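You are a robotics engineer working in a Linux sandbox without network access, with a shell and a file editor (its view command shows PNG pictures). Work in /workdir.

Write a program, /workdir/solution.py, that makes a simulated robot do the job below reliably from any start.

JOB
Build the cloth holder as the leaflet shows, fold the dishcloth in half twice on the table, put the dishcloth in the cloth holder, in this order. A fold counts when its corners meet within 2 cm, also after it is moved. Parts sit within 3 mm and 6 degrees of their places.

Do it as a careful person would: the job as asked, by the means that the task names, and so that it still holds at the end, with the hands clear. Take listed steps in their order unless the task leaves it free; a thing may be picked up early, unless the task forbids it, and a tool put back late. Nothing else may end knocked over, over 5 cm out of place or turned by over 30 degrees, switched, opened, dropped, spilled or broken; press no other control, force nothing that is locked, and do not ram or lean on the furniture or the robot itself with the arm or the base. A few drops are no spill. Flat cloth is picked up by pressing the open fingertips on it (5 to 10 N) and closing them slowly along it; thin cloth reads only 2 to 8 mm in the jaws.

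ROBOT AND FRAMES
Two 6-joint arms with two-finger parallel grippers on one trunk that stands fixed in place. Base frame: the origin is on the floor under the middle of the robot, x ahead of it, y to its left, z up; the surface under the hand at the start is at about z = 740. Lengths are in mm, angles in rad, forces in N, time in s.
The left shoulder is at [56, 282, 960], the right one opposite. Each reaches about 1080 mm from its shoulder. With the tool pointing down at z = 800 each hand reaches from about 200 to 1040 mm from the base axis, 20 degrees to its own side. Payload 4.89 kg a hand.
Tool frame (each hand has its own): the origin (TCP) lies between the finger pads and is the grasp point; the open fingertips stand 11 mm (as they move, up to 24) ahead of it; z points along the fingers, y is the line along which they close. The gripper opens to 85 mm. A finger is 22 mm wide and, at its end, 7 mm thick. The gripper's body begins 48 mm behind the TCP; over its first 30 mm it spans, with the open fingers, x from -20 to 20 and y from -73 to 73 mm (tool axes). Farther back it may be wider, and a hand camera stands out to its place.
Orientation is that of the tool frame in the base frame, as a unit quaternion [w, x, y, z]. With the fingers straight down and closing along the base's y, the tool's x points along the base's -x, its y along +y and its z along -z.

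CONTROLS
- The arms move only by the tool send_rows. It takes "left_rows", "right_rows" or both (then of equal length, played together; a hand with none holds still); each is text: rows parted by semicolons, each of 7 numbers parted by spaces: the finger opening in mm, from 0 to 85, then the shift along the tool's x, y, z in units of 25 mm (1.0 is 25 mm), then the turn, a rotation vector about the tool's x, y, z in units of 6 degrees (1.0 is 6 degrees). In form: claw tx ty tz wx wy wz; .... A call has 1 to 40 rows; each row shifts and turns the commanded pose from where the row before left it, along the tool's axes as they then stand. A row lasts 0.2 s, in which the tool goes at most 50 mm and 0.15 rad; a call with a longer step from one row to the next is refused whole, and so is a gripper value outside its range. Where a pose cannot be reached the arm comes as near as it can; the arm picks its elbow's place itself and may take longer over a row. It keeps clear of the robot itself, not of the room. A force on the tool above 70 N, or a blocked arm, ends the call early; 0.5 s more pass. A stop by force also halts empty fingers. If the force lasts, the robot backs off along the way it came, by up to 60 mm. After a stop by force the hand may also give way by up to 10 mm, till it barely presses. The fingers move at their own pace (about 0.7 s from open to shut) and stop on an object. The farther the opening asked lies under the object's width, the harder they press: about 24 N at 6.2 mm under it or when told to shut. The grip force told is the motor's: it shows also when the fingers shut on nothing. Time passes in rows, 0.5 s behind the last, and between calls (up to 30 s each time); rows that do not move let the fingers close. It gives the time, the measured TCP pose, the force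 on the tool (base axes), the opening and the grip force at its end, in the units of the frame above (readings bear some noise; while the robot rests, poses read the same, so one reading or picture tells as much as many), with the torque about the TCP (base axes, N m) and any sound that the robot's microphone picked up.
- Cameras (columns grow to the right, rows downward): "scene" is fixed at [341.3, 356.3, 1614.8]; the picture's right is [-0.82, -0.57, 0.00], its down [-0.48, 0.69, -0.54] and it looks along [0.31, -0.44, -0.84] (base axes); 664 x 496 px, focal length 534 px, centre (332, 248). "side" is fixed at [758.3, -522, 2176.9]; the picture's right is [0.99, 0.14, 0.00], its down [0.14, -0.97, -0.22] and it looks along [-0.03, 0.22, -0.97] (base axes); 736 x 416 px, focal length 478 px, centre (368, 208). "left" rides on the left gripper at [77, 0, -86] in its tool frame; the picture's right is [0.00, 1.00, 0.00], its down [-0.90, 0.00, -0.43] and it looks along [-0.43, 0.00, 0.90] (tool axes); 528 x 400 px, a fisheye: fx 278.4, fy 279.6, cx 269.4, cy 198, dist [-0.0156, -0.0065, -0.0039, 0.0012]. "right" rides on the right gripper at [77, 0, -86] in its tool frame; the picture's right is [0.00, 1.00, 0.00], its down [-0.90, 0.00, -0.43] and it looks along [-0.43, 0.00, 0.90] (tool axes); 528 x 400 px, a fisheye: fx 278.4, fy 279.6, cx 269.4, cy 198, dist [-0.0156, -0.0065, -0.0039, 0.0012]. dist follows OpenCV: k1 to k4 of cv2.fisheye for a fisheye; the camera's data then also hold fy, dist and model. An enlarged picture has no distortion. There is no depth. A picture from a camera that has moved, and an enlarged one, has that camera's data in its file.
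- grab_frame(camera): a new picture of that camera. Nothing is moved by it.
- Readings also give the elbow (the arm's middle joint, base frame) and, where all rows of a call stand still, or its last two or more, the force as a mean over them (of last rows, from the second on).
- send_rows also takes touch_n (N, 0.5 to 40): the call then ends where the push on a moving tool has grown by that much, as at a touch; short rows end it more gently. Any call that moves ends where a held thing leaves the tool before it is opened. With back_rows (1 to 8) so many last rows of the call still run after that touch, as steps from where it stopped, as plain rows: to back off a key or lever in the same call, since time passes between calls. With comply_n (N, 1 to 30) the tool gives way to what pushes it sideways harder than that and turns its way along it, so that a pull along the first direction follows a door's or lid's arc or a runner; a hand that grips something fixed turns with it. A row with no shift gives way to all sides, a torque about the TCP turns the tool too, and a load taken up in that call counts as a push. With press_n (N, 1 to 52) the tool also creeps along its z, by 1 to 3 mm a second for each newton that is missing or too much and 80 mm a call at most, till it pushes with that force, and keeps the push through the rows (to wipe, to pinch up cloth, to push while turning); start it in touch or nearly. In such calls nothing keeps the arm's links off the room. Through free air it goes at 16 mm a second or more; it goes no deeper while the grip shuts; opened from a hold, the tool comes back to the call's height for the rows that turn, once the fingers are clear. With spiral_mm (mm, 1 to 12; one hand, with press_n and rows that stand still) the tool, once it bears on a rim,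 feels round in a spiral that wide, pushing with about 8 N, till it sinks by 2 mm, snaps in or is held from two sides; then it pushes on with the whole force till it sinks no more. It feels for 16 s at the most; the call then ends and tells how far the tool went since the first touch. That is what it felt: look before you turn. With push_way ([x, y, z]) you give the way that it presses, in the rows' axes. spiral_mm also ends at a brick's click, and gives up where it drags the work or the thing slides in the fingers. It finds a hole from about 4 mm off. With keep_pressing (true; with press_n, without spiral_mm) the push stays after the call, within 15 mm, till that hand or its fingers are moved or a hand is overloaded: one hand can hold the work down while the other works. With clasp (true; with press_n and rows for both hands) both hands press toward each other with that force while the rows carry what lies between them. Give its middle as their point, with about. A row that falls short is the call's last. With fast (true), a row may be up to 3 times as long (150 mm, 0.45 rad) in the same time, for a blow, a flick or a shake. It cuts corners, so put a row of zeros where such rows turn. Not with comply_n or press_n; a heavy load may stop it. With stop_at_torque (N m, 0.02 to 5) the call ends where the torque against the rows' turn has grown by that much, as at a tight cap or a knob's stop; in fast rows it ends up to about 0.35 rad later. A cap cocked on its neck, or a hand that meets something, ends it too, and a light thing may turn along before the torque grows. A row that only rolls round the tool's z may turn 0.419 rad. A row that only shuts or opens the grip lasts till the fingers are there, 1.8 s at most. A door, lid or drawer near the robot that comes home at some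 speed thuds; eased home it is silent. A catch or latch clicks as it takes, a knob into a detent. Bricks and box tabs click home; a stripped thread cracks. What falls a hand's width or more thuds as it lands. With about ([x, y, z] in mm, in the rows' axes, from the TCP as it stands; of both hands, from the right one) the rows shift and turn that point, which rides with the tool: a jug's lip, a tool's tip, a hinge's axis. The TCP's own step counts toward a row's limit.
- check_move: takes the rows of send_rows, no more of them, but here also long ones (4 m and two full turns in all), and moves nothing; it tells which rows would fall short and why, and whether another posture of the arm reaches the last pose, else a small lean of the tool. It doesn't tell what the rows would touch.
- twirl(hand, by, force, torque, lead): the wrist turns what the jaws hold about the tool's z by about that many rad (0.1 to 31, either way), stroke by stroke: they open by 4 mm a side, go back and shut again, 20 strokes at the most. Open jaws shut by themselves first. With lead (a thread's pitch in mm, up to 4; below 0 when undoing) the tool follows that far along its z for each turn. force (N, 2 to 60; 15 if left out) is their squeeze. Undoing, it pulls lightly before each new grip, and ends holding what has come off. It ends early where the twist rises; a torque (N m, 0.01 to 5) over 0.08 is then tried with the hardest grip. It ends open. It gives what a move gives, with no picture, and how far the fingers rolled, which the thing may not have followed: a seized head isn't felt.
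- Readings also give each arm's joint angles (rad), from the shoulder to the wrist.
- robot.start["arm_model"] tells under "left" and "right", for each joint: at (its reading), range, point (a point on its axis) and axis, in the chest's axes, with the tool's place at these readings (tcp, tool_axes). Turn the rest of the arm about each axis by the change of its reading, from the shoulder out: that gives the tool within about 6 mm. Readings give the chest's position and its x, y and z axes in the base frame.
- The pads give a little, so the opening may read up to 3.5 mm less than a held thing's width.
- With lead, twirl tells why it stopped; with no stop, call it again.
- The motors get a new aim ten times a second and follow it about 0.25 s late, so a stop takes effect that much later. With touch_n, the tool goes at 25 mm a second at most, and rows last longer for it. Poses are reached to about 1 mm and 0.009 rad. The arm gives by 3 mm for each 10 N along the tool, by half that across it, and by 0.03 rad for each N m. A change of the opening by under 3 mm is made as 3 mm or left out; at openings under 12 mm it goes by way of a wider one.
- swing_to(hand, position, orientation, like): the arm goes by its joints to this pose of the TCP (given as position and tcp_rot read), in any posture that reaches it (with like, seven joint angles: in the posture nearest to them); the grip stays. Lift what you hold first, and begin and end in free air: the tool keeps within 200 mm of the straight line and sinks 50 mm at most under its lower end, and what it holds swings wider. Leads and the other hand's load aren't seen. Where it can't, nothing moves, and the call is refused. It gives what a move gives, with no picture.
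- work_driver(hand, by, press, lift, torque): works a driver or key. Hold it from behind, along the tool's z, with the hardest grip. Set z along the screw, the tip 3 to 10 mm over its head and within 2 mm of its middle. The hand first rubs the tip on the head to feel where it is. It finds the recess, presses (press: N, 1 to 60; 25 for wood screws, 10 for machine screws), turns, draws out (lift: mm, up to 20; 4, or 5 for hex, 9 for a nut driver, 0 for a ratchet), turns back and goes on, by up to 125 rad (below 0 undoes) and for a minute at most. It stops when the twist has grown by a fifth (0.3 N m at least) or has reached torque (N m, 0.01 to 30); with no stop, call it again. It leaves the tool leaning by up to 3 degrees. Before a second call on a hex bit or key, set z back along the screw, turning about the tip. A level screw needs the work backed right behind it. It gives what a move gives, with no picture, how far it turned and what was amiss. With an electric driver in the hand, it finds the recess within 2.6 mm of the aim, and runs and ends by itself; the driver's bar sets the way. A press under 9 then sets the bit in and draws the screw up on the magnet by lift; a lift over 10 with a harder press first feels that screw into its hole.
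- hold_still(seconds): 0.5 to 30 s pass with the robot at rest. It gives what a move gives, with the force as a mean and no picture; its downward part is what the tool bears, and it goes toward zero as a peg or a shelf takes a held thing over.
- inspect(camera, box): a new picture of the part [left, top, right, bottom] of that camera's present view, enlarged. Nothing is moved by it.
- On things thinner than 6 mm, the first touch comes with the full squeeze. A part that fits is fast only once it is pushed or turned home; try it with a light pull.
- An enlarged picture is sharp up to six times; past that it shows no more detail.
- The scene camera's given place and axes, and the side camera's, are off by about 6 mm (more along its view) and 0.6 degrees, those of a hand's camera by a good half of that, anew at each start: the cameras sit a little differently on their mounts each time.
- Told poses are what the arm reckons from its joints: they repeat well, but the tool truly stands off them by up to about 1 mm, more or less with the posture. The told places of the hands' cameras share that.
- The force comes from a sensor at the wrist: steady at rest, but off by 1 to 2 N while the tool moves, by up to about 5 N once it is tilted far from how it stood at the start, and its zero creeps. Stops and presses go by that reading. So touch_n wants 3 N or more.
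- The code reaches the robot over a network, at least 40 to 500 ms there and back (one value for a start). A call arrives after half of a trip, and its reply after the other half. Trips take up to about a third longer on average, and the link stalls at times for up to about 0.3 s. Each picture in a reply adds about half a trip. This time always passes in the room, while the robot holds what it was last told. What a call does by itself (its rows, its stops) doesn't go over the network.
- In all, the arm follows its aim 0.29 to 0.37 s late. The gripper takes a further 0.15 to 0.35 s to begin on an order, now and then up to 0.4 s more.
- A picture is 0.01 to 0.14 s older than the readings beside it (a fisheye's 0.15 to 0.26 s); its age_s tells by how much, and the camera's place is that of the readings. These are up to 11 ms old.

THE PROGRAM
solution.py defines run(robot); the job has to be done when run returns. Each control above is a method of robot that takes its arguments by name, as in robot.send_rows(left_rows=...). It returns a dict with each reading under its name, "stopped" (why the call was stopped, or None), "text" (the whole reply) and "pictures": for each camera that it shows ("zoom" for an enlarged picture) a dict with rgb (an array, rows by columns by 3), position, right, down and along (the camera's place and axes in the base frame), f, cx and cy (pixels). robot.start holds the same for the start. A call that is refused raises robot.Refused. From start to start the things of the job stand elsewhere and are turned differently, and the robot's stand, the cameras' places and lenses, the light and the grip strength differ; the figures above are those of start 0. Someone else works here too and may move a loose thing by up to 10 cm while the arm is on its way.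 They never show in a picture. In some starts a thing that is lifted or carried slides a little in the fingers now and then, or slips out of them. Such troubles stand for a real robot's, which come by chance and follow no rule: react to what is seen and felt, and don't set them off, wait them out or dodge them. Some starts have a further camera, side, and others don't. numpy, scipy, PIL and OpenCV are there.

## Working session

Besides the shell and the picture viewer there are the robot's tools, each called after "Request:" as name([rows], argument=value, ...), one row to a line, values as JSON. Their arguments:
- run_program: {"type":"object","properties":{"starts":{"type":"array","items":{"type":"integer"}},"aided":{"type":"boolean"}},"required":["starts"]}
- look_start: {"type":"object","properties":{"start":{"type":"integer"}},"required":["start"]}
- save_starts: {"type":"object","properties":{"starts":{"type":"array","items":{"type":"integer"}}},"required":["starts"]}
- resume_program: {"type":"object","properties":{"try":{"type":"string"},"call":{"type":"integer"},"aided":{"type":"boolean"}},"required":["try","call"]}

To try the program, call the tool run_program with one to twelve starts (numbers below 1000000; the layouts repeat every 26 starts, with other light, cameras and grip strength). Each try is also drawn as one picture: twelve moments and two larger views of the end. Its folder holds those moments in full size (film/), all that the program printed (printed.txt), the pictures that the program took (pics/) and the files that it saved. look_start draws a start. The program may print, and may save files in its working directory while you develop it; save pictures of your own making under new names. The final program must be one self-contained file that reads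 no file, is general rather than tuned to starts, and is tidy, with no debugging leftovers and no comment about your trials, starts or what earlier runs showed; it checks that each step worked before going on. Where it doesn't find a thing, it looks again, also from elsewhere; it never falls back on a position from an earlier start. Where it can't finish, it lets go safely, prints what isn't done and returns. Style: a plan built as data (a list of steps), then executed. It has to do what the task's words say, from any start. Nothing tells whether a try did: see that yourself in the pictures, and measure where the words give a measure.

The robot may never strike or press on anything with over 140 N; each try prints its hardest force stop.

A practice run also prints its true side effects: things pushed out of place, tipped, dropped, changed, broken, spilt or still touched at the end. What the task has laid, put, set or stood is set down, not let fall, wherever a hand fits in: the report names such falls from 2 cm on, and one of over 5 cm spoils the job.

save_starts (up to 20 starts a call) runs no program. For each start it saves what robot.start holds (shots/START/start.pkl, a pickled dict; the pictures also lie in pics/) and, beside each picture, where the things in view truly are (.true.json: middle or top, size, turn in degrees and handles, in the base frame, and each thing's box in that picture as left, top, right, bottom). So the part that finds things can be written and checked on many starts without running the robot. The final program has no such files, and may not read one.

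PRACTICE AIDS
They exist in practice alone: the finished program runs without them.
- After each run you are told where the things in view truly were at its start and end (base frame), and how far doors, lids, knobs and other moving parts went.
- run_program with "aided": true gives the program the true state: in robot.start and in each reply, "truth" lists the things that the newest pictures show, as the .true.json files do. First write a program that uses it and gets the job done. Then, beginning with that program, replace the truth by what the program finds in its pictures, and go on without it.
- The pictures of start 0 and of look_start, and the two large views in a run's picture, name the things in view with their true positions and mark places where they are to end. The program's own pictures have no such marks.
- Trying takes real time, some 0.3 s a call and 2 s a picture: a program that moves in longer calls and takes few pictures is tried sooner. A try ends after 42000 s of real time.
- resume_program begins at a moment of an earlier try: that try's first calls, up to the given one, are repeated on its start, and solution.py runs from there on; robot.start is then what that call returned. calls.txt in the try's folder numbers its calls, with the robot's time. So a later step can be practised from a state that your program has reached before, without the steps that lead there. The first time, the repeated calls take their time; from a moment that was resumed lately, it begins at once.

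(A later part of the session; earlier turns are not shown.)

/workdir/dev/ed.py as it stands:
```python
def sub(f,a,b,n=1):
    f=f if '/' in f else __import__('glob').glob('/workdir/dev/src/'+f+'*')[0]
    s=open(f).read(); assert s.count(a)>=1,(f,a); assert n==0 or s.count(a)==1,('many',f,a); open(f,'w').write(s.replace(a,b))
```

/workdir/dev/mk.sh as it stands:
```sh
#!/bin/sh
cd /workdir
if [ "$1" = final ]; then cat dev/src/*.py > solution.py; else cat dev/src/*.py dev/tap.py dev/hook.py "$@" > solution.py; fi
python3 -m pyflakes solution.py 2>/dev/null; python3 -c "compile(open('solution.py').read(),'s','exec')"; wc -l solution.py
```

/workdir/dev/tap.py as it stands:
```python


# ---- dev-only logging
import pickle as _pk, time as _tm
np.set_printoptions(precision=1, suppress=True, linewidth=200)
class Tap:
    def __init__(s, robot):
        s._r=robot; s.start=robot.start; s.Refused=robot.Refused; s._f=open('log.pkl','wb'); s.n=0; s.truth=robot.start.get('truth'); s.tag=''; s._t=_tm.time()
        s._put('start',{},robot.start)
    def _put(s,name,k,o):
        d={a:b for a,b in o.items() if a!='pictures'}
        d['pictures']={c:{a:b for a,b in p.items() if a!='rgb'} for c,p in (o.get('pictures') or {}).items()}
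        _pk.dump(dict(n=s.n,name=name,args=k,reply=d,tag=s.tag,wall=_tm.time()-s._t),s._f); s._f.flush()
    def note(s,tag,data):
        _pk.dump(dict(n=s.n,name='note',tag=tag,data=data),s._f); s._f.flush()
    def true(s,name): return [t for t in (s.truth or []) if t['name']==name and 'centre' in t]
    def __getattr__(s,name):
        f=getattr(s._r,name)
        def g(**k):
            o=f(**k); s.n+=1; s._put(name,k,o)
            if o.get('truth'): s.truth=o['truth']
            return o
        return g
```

Request:
run_program(starts=[1144,1145,1146,1147,1148,1149,1150,1151,1152,1153,1154,1155])

```text
start 1144: the program ran to its end; ended at 800 s after 352 calls; force stops 0; side effects: none; picture: runs/076_start1144/film.png
truly, at the start (base frame, mm): cloth holder middle [757.0, 80.0, 754.0], turned -110.0 degrees; corner post middle [640.0, -364.0, 784.0], turned -89.0 degrees; corner post middle [700.0, -363.0, 784.0], turned -89.0 degrees; corner post middle [760.0, -362.0, 784.0], turned -89.0 degrees; corner post middle [820.0, -361.0, 784.0], turned -89.0 degrees; holder rail middle [685.0, -599.0, 754.0], turned 52.0 degrees; holder rail middle [732.0, -478.0, 757.0], turned -89.0 degrees; holder rail middle [731.0, -423.0, 757.0], turned -89.0 degrees; dishcloth middle [756.0, -130.0, 748.0], its own corners [[605.0, 18.0, 783.0], [600.0, -272.0, 745.0], [903.0, -280.0, 743.0], [896.0, 17.0, 743.0]], 99% lying open; table top [945.0, -140.0, 740.0], turned 90.0 degrees; cloth holder top [757.0, 80.0, 754.0], turned -110.0 degrees; rail board middle [731.0, -448.0, 750.0], turned -89.0 degrees
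truly, at the end (base frame, mm): cloth holder middle [745.0, 186.0, 754.0], turned -88.0 degrees; corner post middle [845.0, 293.0, 788.0], turned -89.0 degrees; corner post middle [637.0, 286.0, 788.0], turned -89.0 degrees; corner post middle [852.0, 85.0, 788.0], turned -89.0 degrees; corner post middle [644.0, 78.0, 788.0], turned -89.0 degrees; holder rail middle [848.0, 189.0, 815.0], turned 2.0 degrees; holder rail middle [748.0, 81.0, 801.0], turned -88.0 degrees; holder rail middle [741.0, 290.0, 801.0], turned -88.0 degrees; dishcloth middle [744.0, 180.0, 771.0], its own corners [[668.0, 126.0, 757.0], [672.0, 118.0, 773.0], [659.0, 120.0, 766.0], [663.0, 125.0, 762.0]], 26% lying open; table top [945.0, -140.0, 740.0], turned 90.0 degrees; cloth holder top [745.0, 186.0, 754.0], turned -88.0 degrees; rail board middle [732.0, -448.0, 750.0], turned -89.0 degrees

start 1145: the program ran to its end; ended at 952 s after 369 calls; force stops 0; side effects: none; picture: runs/076_start1145/film.png
truly, at the start (base frame, mm): cloth holder middle [753.0, 256.0, 754.0], turned -85.0 degrees; corner post middle [588.0, -252.0, 784.0], turned -92.0 degrees; corner post middle [648.0, -254.0, 784.0], turned -92.0 degrees; corner post middle [708.0, -256.0, 784.0], turned -92.0 degrees; corner post middle [768.0, -258.0, 784.0], turned -92.0 degrees; holder rail middle [672.0, -425.0, 757.0], turned -92.0 degrees; holder rail middle [674.0, -370.0, 757.0], turned -92.0 degrees; holder rail middle [676.0, -315.0, 757.0], turned -92.0 degrees; dishcloth middle [706.0, -31.0, 743.0], its own corners [[551.0, 127.0, 743.0], [548.0, -175.0, 745.0], [852.0, -183.0, 743.0], [854.0, 119.0, 743.0]], 100% lying open; table top [895.0, -40.0, 740.0], turned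 90.0 degrees; cloth holder top [753.0, 256.0, 754.0], turned -85.0 degrees; rail board middle [675.0, -340.0, 750.0], turned -92.0 degrees; cloth holder leaflet middle [1005.0, -75.0, 873.0], turned -90.0 degrees
truly, at the end (base frame, mm): cloth holder middle [731.0, 287.0, 754.0], turned -89.0 degrees; corner post middle [835.0, 392.0, 788.0], turned -93.0 degrees; corner post middle [627.0, 391.0, 788.0], turned -92.0 degrees; corner post middle [836.0, 184.0, 788.0], turned -92.0 degrees; corner post middle [628.0, 183.0, 788.0], turned -92.0 degrees; holder rail middle [836.0, 289.0, 815.0], turned -180.0 degrees; holder rail middle [732.0, 183.0, 801.0], turned -89.0 degrees; holder rail middle [730.0, 391.0, 801.0], turned -89.0 degrees; dishcloth middle [733.0, 282.0, 771.0], its own corners [[656.0, 222.0, 757.0], [660.0, 221.0, 774.0], [647.0, 223.0, 767.0], [651.0, 225.0, 762.0]], 25% lying open; table top [895.0, -40.0, 740.0], turned 90.0 degrees; cloth holder top [731.0, 287.0, 754.0], turned -89.0 degrees; red t-shirt middle [795.0, 666.0, 742.0], its own corners (two of the hem, then the upper outer ends) [[628.0, 435.0, 742.0], [961.0, 435.0, 742.0], [1047.0, 781.0, 743.0], [543.0, 781.0, 743.0]], the middle of its top edge [795.0, 869.0, 742.0], 100% lying open
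put on the left rail: the rail was moved

start 1146: the program ran to its end; ended at 819 s after 357 calls; force stops 0; side effects: none; picture: runs/076_start1146/film.png
truly, at the start (base frame, mm): cloth holder middle [641.0, 167.0, 754.0], turned -88.0 degrees; corner post middle [505.0, -355.0, 784.0], turned -90.0 degrees; corner post middle [565.0, -355.0, 784.0], turned -90.0 degrees; corner post middle [625.0, -355.0, 784.0], turned -90.0 degrees; corner post middle [685.0, -355.0, 784.0], turned -90.0 degrees; holder rail middle [576.0, -589.0, 747.0], turned 81.0 degrees; holder rail middle [595.0, -470.0, 757.0], turned -90.0 degrees; holder rail middle [595.0, -415.0, 757.0], turned -90.0 degrees; dishcloth middle [606.0, -131.0, 743.0], its own corners [[451.0, 27.0, 743.0], [448.0, -275.0, 745.0], [752.0, -283.0, 743.0], [754.0, 19.0, 743.0]], 100% lying open; table top [795.0, -140.0, 740.0], turned 90.0 degrees; cloth holder top [641.0, 167.0, 754.0], turned -88.0 degrees; red t-shirt middle [695.0, 566.0, 742.0], its own corners (two of the hem, then the upper outer ends) [[528.0, 335.0, 742.0], [861.0, 335.0, 742.0], [947.0, 681.0, 743.0], [443.0, 681.0, 743.0]], the middle of its top edge [695.0, 769.0, 742.0], 100% lying open; rail board middle [595.0, -440.0, 750.0], turned -90.0 degrees; cloth holder leaflet middle [924.0, -45.0, 873.0], turned -79.0 degrees
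truly, at the end (base frame, mm): cloth holder middle [621.0, 182.0, 754.0], turned -91.0 degrees; corner post middle [726.0, 285.0, 788.0], turned -95.0 degrees; corner post middle [518.0, 287.0, 788.0], turned -90.0 degrees; corner post middle [724.0, 77.0, 788.0], turned -90.0 degrees; corner post middle [516.0, 79.0, 788.0], turned -90.0 degrees; holder rail middle [725.0, 181.0, 815.0], turned 0.0 degrees; holder rail middle [620.0, 78.0, 801.0], turned -90.0 degrees; holder rail middle [622.0, 287.0, 801.0], turned -91.0 degrees; dishcloth middle [620.0, 178.0, 770.0], its own corners [[543.0, 122.0, 757.0], [548.0, 118.0, 774.0], [534.0, 117.0, 767.0], [536.0, 119.0, 762.0]], 26% lying open; table top [795.0, -140.0, 740.0], turned 90.0 degrees; cloth holder top [621.0, 182.0, 754.0], turned -91.0 degrees; red t-shirt middle [695.0, 566.0, 742.0], its own corners (two of the hem, then the upper outer ends) [[528.0, 335.0, 742.0], [861.0, 335.0, 742.0], [947.0, 681.0, 743.0], [443.0, 681.0, 743.0]], the middle of its top edge [695.0, 769.0, 742.0], 100% lying open; rail board middle [595.0, -440.0, 750.0], turned -90.0 degrees
set the back left post: the post did not go into its socket

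start 1147: the program ran to its end; ended at 661 s after 298 calls; force stops 0; side effects: none; picture: runs/076_start1147/film.png
truly, at the start (base frame, mm): cloth holder middle [562.0, 319.0, 754.0], turned -105.0 degrees; corner post middle [482.0, -218.0, 784.0], turned -88.0 degrees; corner post middle [542.0, -216.0, 784.0], turned -88.0 degrees; corner post middle [602.0, -213.0, 784.0], turned -88.0 degrees; corner post middle [661.0, -211.0, 784.0], turned -88.0 degrees; holder rail middle [578.0, -384.0, 757.0], turned -88.0 degrees; holder rail middle [576.0, -329.0, 757.0], turned -88.0 degrees; holder rail middle [570.0, -259.0, 757.0], turned 86.0 degrees; dishcloth middle [606.0, 19.0, 743.0], its own corners [[451.0, 177.0, 743.0], [448.0, -125.0, 745.0], [752.0, -133.0, 743.0], [754.0, 169.0, 743.0]], 100% lying open; table top [795.0, 10.0, 740.0], turned 90.0 degrees; cloth holder top [562.0, 319.0, 754.0], turned -105.0 degrees; rail board middle [575.0, -299.0, 750.0], turned -88.0 degrees; red t-shirt middle [695.0, 716.0, 742.0], its own corners (two of the hem, then the upper outer ends) [[528.0, 485.0, 742.0], [861.0, 485.0, 742.0], [947.0, 831.0, 743.0], [443.0, 831.0, 743.0]], the middle of its top edge [695.0, 919.0, 742.0], 100% lying open; cloth holder leaflet middle [923.0, 28.0, 873.0], turned -87.0 degrees
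truly, at the end (base frame, mm): cloth holder middle [629.0, 341.0, 754.0], turned -92.0 degrees; corner post middle [729.0, 234.0, 788.0], turned -87.0 degrees; corner post middle [737.0, 442.0, 788.0], turned -87.0 degrees; corner post middle [528.0, 448.0, 788.0], turned -87.0 degrees; corner post middle [521.0, 241.0, 788.0], turned -88.0 degrees; holder rail middle [733.0, 338.0, 815.0], turned 178.0 degrees; holder rail middle [625.0, 237.0, 801.0], turned -92.0 degrees; holder rail middle [632.0, 445.0, 801.0], turned 88.0 degrees; dishcloth middle [627.0, 335.0, 770.0], its own corners [[547.0, 285.0, 757.0], [553.0, 279.0, 775.0], [541.0, 277.0, 765.0], [538.0, 284.0, 762.0]], 26% lying open; table top [795.0, 10.0, 740.0], turned 90.0 degrees; cloth holder top [629.0, 341.0, 754.0], turned -92.0 degrees; red t-shirt middle [695.0, 716.0, 742.0], its own corners (two of the hem, then the upper outer ends) [[530.0, 485.0, 742.0], [861.0, 485.0, 742.0], [947.0, 831.0, 743.0], [443.0, 831.0, 743.0]], the middle of its top edge [695.0, 919.0, 742.0], 100% lying open

start 1148: the program ran to its end; ended at 700 s after 318 calls; force stops 0; side effects: none; picture: runs/076_start1148/film.png
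truly, at the start (base frame, mm): cloth holder middle [653.0, 244.0, 754.0], turned -92.0 degrees; corner post middle [505.0, -255.0, 784.0], turned -90.0 degrees; corner post middle [565.0, -255.0, 784.0], turned -90.0 degrees; corner post middle [625.0, -255.0, 784.0], turned -90.0 degrees; corner post middle [685.0, -255.0, 784.0], turned -90.0 degrees; holder rail middle [598.0, -509.0, 747.0], turned 73.0 degrees; holder rail middle [595.0, -370.0, 757.0], turned -90.0 degrees; holder rail middle [538.0, -298.0, 757.0], turned 91.0 degrees; dishcloth middle [606.0, -31.0, 743.0], its own corners [[451.0, 127.0, 743.0], [448.0, -175.0, 745.0], [752.0, -183.0, 743.0], [754.0, 119.0, 745.0]], 100% lying open; table top [795.0, -40.0, 740.0], turned 90.0 degrees; cloth holder top [653.0, 244.0, 754.0], turned -92.0 degrees; rail board middle [595.0, -340.0, 750.0], turned -90.0 degrees; cloth holder leaflet middle [948.0, 35.0, 873.0], turned -88.0 degrees
truly, at the end (base frame, mm): cloth holder middle [635.0, 291.0, 754.0], turned -87.0 degrees; corner post middle [526.0, 389.0, 788.0], turned -90.0 degrees; corner post middle [733.0, 400.0, 788.0], turned -82.0 degrees; corner post middle [744.0, 193.0, 788.0], turned -90.0 degrees; corner post middle [537.0, 182.0, 788.0], turned -90.0 degrees; holder rail middle [738.0, 296.0, 815.0], turned 3.0 degrees; holder rail middle [640.0, 187.0, 801.0], turned -87.0 degrees; holder rail middle [630.0, 395.0, 801.0], turned 93.0 degrees; dishcloth middle [636.0, 285.0, 770.0], its own corners [[555.0, 235.0, 757.0], [563.0, 222.0, 773.0], [549.0, 225.0, 765.0], [551.0, 236.0, 763.0]], 26% lying open; table top [795.0, -40.0, 740.0], turned 90.0 degrees; cloth holder top [635.0, 291.0, 754.0], turned -87.0 degrees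; red t-shirt middle [695.0, 666.0, 742.0], its own corners (two of the hem, then the upper outer ends) [[528.0, 435.0, 742.0], [861.0, 435.0, 742.0], [947.0, 781.0, 743.0], [443.0, 781.0, 743.0]], the middle of its top edge [695.0, 869.0, 742.0], 100% lying open; rail board middle [595.0, -340.0, 750.0], turned -90.0 degrees
put on the right rail: the rail was moved
put on the back rail: a move was stopped in row 12 (right hand): the held thing left the tool; the commanded pose is now the measured one

start 1149: the program ran to its end; ended at 909 s after 387 calls; force stops 0; side effects: none; picture: runs/076_start1149/film.png
truly, at the start (base frame, mm): cloth holder middle [629.0, 216.0, 754.0], turned -74.0 degrees; corner post middle [555.0, -305.0, 784.0], turned -90.0 degrees; corner post middle [615.0, -305.0, 784.0], turned -90.0 degrees; corner post middle [675.0, -305.0, 784.0], turned -90.0 degrees; corner post middle [735.0, -305.0, 784.0], turned -90.0 degrees; holder rail middle [588.0, -518.0, 755.0], turned 59.0 degrees; holder rail middle [645.0, -420.0, 757.0], turned -90.0 degrees; holder rail middle [645.0, -365.0, 757.0], turned -90.0 degrees; dishcloth middle [655.0, -81.0, 743.0], its own corners [[497.0, 74.0, 743.0], [499.0, -225.0, 745.0], [802.0, -232.0, 743.0], [800.0, 70.0, 743.0]], 100% lying open; table top [845.0, -90.0, 740.0], turned 90.0 degrees; cloth holder top [629.0, 216.0, 754.0], turned -74.0 degrees; rail board middle [645.0, -390.0, 750.0], turned -90.0 degrees; cloth holder leaflet middle [1021.0, -52.0, 873.0], turned -85.0 degrees
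truly, at the end (base frame, mm): cloth holder middle [680.0, 239.0, 754.0], turned -90.0 degrees; corner post middle [785.0, 342.0, 788.0], turned -91.0 degrees; corner post middle [576.0, 135.0, 788.0], turned -43.0 degrees; corner post middle [577.0, 343.0, 788.0], turned -90.0 degrees; corner post middle [784.0, 134.0, 788.0], turned -90.0 degrees; holder rail middle [784.0, 238.0, 815.0], turned 0.0 degrees; holder rail middle [680.0, 135.0, 801.0], turned -90.0 degrees; holder rail middle [681.0, 343.0, 801.0], turned -90.0 degrees; dishcloth middle [678.0, 232.0, 769.0], its own corners [[597.0, 176.0, 757.0], [604.0, 175.0, 775.0], [591.0, 174.0, 768.0], [590.0, 178.0, 763.0]], 27% lying open; table top [845.0, -90.0, 740.0], turned 90.0 degrees; cloth holder top [680.0, 239.0, 754.0], turned -90.0 degrees; red t-shirt middle [745.0, 616.0, 742.0], its own corners (two of the hem, then the upper outer ends) [[578.0, 385.0, 742.0], [911.0, 385.0, 742.0], [997.0, 731.0, 743.0], [493.0, 731.0, 743.0]], the middle of its top edge [745.0, 819.0, 742.0], 100% lying open; rail board middle [645.0, -390.0, 750.0], turned -90.0 degrees
set the front left post: a move was stopped in row 6 (right hand): the held thing left the tool; the commanded pose is now the measured one

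start 1150: the program ran to its end; ended at 767 s after 345 calls; force stops 0; side effects: none; picture: runs/076_start1150/film.png
truly, at the start (base frame, mm): cloth holder middle [657.0, 115.0, 754.0], turned -79.0 degrees; corner post middle [530.0, -304.0, 784.0], turned -91.0 degrees; corner post middle [590.0, -304.0, 784.0], turned -91.0 degrees; corner post middle [650.0, -305.0, 784.0], turned -91.0 degrees; corner post middle [710.0, -306.0, 784.0], turned -91.0 degrees; holder rail middle [559.0, -481.0, 757.0], turned 84.0 degrees; holder rail middle [618.0, -420.0, 757.0], turned -91.0 degrees; holder rail middle [619.0, -365.0, 757.0], turned -91.0 degrees; dishcloth middle [656.0, -80.0, 749.0], its own corners [[505.0, 72.0, 743.0], [497.0, -220.0, 745.0], [801.0, -231.0, 743.0], [803.0, 63.0, 770.0]], 100% lying open; table top [845.0, -90.0, 740.0], turned 90.0 degrees; cloth holder top [657.0, 115.0, 754.0], turned -79.0 degrees; rail board middle [619.0, -390.0, 750.0], turned -91.0 degrees
truly, at the end (base frame, mm): cloth holder middle [674.0, 239.0, 754.0], turned -91.0 degrees; corner post middle [572.0, 345.0, 788.0], turned -91.0 degrees; corner post middle [780.0, 340.0, 788.0], turned -92.0 degrees; corner post middle [775.0, 132.0, 788.0], turned -91.0 degrees; corner post middle [568.0, 137.0, 788.0], turned -91.0 degrees; holder rail middle [778.0, 236.0, 815.0], turned -1.0 degrees; holder rail middle [671.0, 134.0, 801.0], turned -91.0 degrees; holder rail middle [676.0, 342.0, 801.0], turned -91.0 degrees; dishcloth middle [673.0, 235.0, 771.0], its own corners [[596.0, 179.0, 757.0], [598.0, 176.0, 774.0], [585.0, 179.0, 768.0], [589.0, 181.0, 763.0]], 24% lying open; table top [845.0, -90.0, 740.0], turned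 90.0 degrees; cloth holder top [674.0, 239.0, 754.0], turned -91.0 degrees; red t-shirt middle [745.0, 616.0, 742.0], its own corners (two of the hem, then the upper outer ends) [[578.0, 385.0, 742.0], [911.0, 385.0, 742.0], [997.0, 731.0, 743.0], [493.0, 731.0, 743.0]], the middle of its top edge [745.0, 819.0, 742.0], 100% lying open; rail board middle [619.0, -390.0, 750.0], turned -91.0 degrees

start 1151: the program ran to its end; ended at 774 s after 337 calls; force stops 0; side effects: none; picture: runs/076_start1151/film.png
truly, at the start (base frame, mm): cloth holder middle [769.0, 314.0, 755.0], turned -68.0 degrees; corner post middle [663.0, -203.0, 784.0], turned -93.0 degrees; corner post middle [723.0, -206.0, 784.0], turned -93.0 degrees; corner post middle [783.0, -209.0, 784.0], turned -93.0 degrees; corner post middle [843.0, -211.0, 784.0], turned -93.0 degrees; holder rail middle [720.0, -462.0, 753.0], turned -152.0 degrees; holder rail middle [747.0, -322.0, 757.0], turned -93.0 degrees; holder rail middle [731.0, -247.0, 757.0], turned -98.0 degrees; dishcloth middle [755.0, 19.0, 743.0], its own corners [[601.0, 178.0, 743.0], [598.0, -124.0, 745.0], [902.0, -133.0, 743.0], [902.0, 170.0, 743.0]], 100% lying open; table top [945.0, 10.0, 740.0], turned 90.0 degrees; cloth holder top [769.0, 314.0, 755.0], turned -68.0 degrees
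truly, at the end (base frame, mm): cloth holder middle [717.0, 339.0, 754.0], turned -88.0 degrees; corner post middle [818.0, 446.0, 788.0], turned -93.0 degrees; corner post middle [610.0, 439.0, 788.0], turned -94.0 degrees; corner post middle [825.0, 238.0, 788.0], turned -93.0 degrees; corner post middle [617.0, 231.0, 788.0], turned -93.0 degrees; holder rail middle [822.0, 342.0, 815.0], turned -178.0 degrees; holder rail middle [721.0, 234.0, 801.0], turned -88.0 degrees; holder rail middle [713.0, 443.0, 801.0], turned -88.0 degrees; dishcloth middle [717.0, 334.0, 771.0], its own corners [[638.0, 281.0, 757.0], [643.0, 274.0, 773.0], [629.0, 277.0, 767.0], [634.0, 282.0, 762.0]], 26% lying open; table top [945.0, 10.0, 740.0], turned 90.0 degrees; cloth holder top [717.0, 339.0, 754.0], turned -88.0 degrees

start 1152: the program ran to its end; ended at 760 s after 327 calls; force stops 0; side effects: none; picture: runs/076_start1152/film.png
truly, at the start (base frame, mm): cloth holder middle [639.0, 201.0, 754.0], turned -94.0 degrees; corner post middle [544.0, -308.0, 784.0], turned -91.0 degrees; corner post middle [604.0, -309.0, 784.0], turned -91.0 degrees; corner post middle [664.0, -310.0, 784.0], turned -91.0 degrees; corner post middle [724.0, -310.0, 784.0], turned -91.0 degrees; holder rail middle [559.0, -545.0, 754.0], turned 41.0 degrees; holder rail middle [632.0, -424.0, 757.0], turned -91.0 degrees; holder rail middle [633.0, -369.0, 757.0], turned -91.0 degrees; dishcloth middle [656.0, -81.0, 743.0], its own corners [[501.0, 77.0, 743.0], [498.0, -225.0, 745.0], [802.0, -233.0, 743.0], [804.0, 69.0, 743.0]], 100% lying open; table top [845.0, -90.0, 740.0], turned 90.0 degrees; cloth holder top [639.0, 201.0, 754.0], turned -94.0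 degrees; rail board middle [632.0, -394.0, 750.0], turned -91.0 degrees
truly, at the end (base frame, mm): cloth holder middle [672.0, 235.0, 754.0], turned -90.0 degrees; corner post middle [776.0, 339.0, 788.0], turned -91.0 degrees; corner post middle [569.0, 340.0, 788.0], turned -91.0 degrees; corner post middle [775.0, 131.0, 788.0], turned -91.0 degrees; corner post middle [567.0, 132.0, 788.0], turned -91.0 degrees; holder rail middle [775.0, 235.0, 815.0], turned 0.0 degrees; holder rail middle [671.0, 132.0, 801.0], turned -90.0 degrees; holder rail middle [673.0, 339.0, 801.0], turned -90.0 degrees; dishcloth middle [669.0, 231.0, 769.0], its own corners [[588.0, 178.0, 757.0], [595.0, 175.0, 774.0], [583.0, 172.0, 768.0], [581.0, 175.0, 763.0]], 27% lying open; table top [845.0, -90.0, 740.0], turned 90.0 degrees; cloth holder top [672.0, 235.0, 754.0], turned -90.0 degrees; red t-shirt middle [745.0, 616.0, 742.0], its own corners (two of the hem, then the upper outer ends) [[578.0, 385.0, 742.0], [911.0, 385.0, 742.0], [997.0, 731.0, 743.0], [493.0, 731.0, 743.0]], the middle of its top edge [745.0, 819.0, 742.0], 100% lying open; rail board middle [632.0, -394.0, 750.0], turned -91.0 degrees

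start 1153: the program ran to its end; ended at 954 s after 373 calls; force stops 0; side effects: none; picture: runs/076_start1153/film.png
truly, at the start (base frame, mm): cloth holder middle [759.0, 161.0, 754.0], turned -79.0 degrees; corner post middle [655.0, -355.0, 784.0], turned -90.0 degrees; corner post middle [715.0, -355.0, 784.0], turned -90.0 degrees; corner post middle [775.0, -355.0, 784.0], turned -90.0 degrees; corner post middle [835.0, -355.0, 784.0], turned -90.0 degrees; holder rail middle [742.0, -557.0, 757.0], turned -113.0 degrees; holder rail middle [745.0, -470.0, 757.0], turned -90.0 degrees; holder rail middle [668.0, -405.0, 757.0], turned 89.0 degrees; dishcloth middle [756.0, -131.0, 743.0], its own corners [[601.0, 27.0, 743.0], [599.0, -275.0, 745.0], [902.0, -283.0, 743.0], [904.0, 20.0, 743.0]], 100% lying open; table top [945.0, -140.0, 740.0], turned 90.0 degrees; cloth holder top [759.0, 161.0, 754.0], turned -79.0 degrees; rail board middle [745.0, -440.0, 750.0], turned -90.0 degrees
truly, at the end (base frame, mm): cloth holder middle [732.0, 189.0, 754.0], turned -88.0 degrees; corner post middle [832.0, 297.0, 788.0], turned -90.0 degrees; corner post middle [624.0, 288.0, 788.0], turned -90.0 degrees; corner post middle [840.0, 89.0, 788.0], turned -75.0 degrees; corner post middle [632.0, 81.0, 788.0], turned -71.0 degrees; holder rail middle [836.0, 193.0, 815.0], turned -178.0 degrees; holder rail middle [735.0, 85.0, 801.0], turned -88.0 degrees; holder rail middle [728.0, 293.0, 801.0], turned 92.0 degrees; dishcloth middle [734.0, 184.0, 771.0], its own corners [[662.0, 127.0, 757.0], [663.0, 120.0, 773.0], [651.0, 119.0, 766.0], [654.0, 124.0, 762.0]], 26% lying open; table top [945.0, -140.0, 740.0], turned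 90.0 degrees; cloth holder top [732.0, 189.0, 754.0], turned -88.0 degrees
put on the left rail: a move was stopped in row 5 (left hand): the held thing left the tool; the commanded pose is now the measured one

start 1154: the program ran to its end; ended at 742 s after 349 calls; force stops 0; side effects: none; picture: runs/076_start1154/film.png
truly, at the start (base frame, mm): cloth holder middle [764.0, 145.0, 754.0], turned -65.0 degrees; corner post middle [655.0, -305.0, 784.0], turned -90.0 degrees; corner post middle [715.0, -305.0, 784.0], turned -90.0 degrees; corner post middle [775.0, -305.0, 784.0], turned -90.0 degrees; corner post middle [835.0, -305.0, 784.0], turned -90.0 degrees; holder rail middle [740.0, -534.0, 753.0], turned -113.0 degrees; holder rail middle [745.0, -420.0, 757.0], turned -90.0 degrees; holder rail middle [745.0, -365.0, 757.0], turned -90.0 degrees; dishcloth middle [756.0, -79.0, 747.0], its own corners [[611.0, 78.0, 743.0], [598.0, -220.0, 745.0], [901.0, -230.0, 743.0], [902.0, 70.0, 753.0]], 100% lying open; table top [945.0, -90.0, 740.0], turned 90.0 degrees; cloth holder top [764.0, 145.0, 754.0], turned -65.0 degrees; rail board middle [745.0, -390.0, 750.0], turned -90.0 degrees
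truly, at the end (base frame, mm): cloth holder middle [753.0, 236.0, 754.0], turned -88.0 degrees; corner post middle [853.0, 344.0, 788.0], turned -93.0 degrees; corner post middle [645.0, 335.0, 788.0], turned -91.0 degrees; corner post middle [862.0, 136.0, 788.0], turned -90.0 degrees; corner post middle [654.0, 127.0, 788.0], turned -90.0 degrees; holder rail middle [857.0, 240.0, 815.0], turned -178.0 degrees; holder rail middle [758.0, 132.0, 801.0], turned -87.0 degrees; holder rail middle [749.0, 339.0, 801.0], turned -87.0 degrees; dishcloth middle [755.0, 228.0, 772.0], its own corners [[688.0, 165.0, 757.0], [681.0, 168.0, 774.0], [672.0, 166.0, 767.0], [678.0, 166.0, 762.0]], 25% lying open; table top [945.0, -90.0, 740.0], turned 90.0 degrees; cloth holder top [753.0, 236.0, 754.0], turned -88.0 degrees
put on the left rail: the rail was moved

start 1155: the program ran to its end; ended at 726 s after 322 calls; force stops 0; side effects: none; picture: runs/076_start1155/film.png
truly, at the start (base frame, mm): cloth holder middle [700.0, 239.0, 754.0], turned -93.0 degrees; corner post middle [538.0, -259.0, 784.0], turned -89.0 degrees; corner post middle [598.0, -258.0, 784.0], turned -89.0 degrees; corner post middle [658.0, -257.0, 784.0], turned -89.0 degrees; corner post middle [718.0, -256.0, 784.0], turned -89.0 degrees; holder rail middle [595.0, -498.0, 747.0], turned 74.0 degrees; holder rail middle [629.0, -373.0, 757.0], turned -89.0 degrees; holder rail middle [629.0, -318.0, 757.0], turned -89.0 degrees; dishcloth middle [656.0, -31.0, 743.0], its own corners [[501.0, 127.0, 743.0], [498.0, -174.0, 745.0], [802.0, -183.0, 743.0], [803.0, 115.0, 758.0]], 100% lying open; table top [845.0, -40.0, 740.0], turned 90.0 degrees; cloth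 holder top [700.0, 239.0, 754.0], turned -93.0 degrees; rail board middle [629.0, -343.0, 750.0], turned -89.0 degrees
truly, at the end (base frame, mm): cloth holder middle [684.0, 291.0, 754.0], turned -89.0 degrees; corner post middle [578.0, 392.0, 788.0], turned -91.0 degrees; corner post middle [785.0, 397.0, 788.0], turned -92.0 degrees; corner post middle [791.0, 189.0, 788.0], turned -97.0 degrees; corner post middle [583.0, 184.0, 788.0], turned -90.0 degrees; holder rail middle [788.0, 294.0, 815.0], turned 1.0 degrees; holder rail middle [687.0, 187.0, 801.0], turned -89.0 degrees; holder rail middle [682.0, 395.0, 801.0], turned -89.0 degrees; dishcloth middle [684.0, 284.0, 772.0], its own corners [[610.0, 234.0, 757.0], [611.0, 226.0, 778.0], [598.0, 228.0, 763.0], [600.0, 233.0, 760.0]], 26% lying open; table top [845.0, -40.0, 740.0], turned 90.0 degrees; cloth holder top [684.0, 291.0, 754.0], turned -89.0 degrees; red t-shirt middle [745.0, 666.0, 742.0], its own corners (two of the hem, then the upper outer ends) [[578.0, 435.0, 742.0], [911.0, 435.0, 742.0], [997.0, 781.0, 743.0], [493.0, 781.0, 743.0]], the middle of its top edge [745.0, 869.0, 742.0], 100% lying open
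```

```bash
cd /workdir/dev && cp -r src src_076 && python3 - <<'E'
from ed import sub
sub('e_','(-38, -71, 9)','(-36, -75, 9)')
E
./mk.sh final
```

```text
1540 solution.py
```

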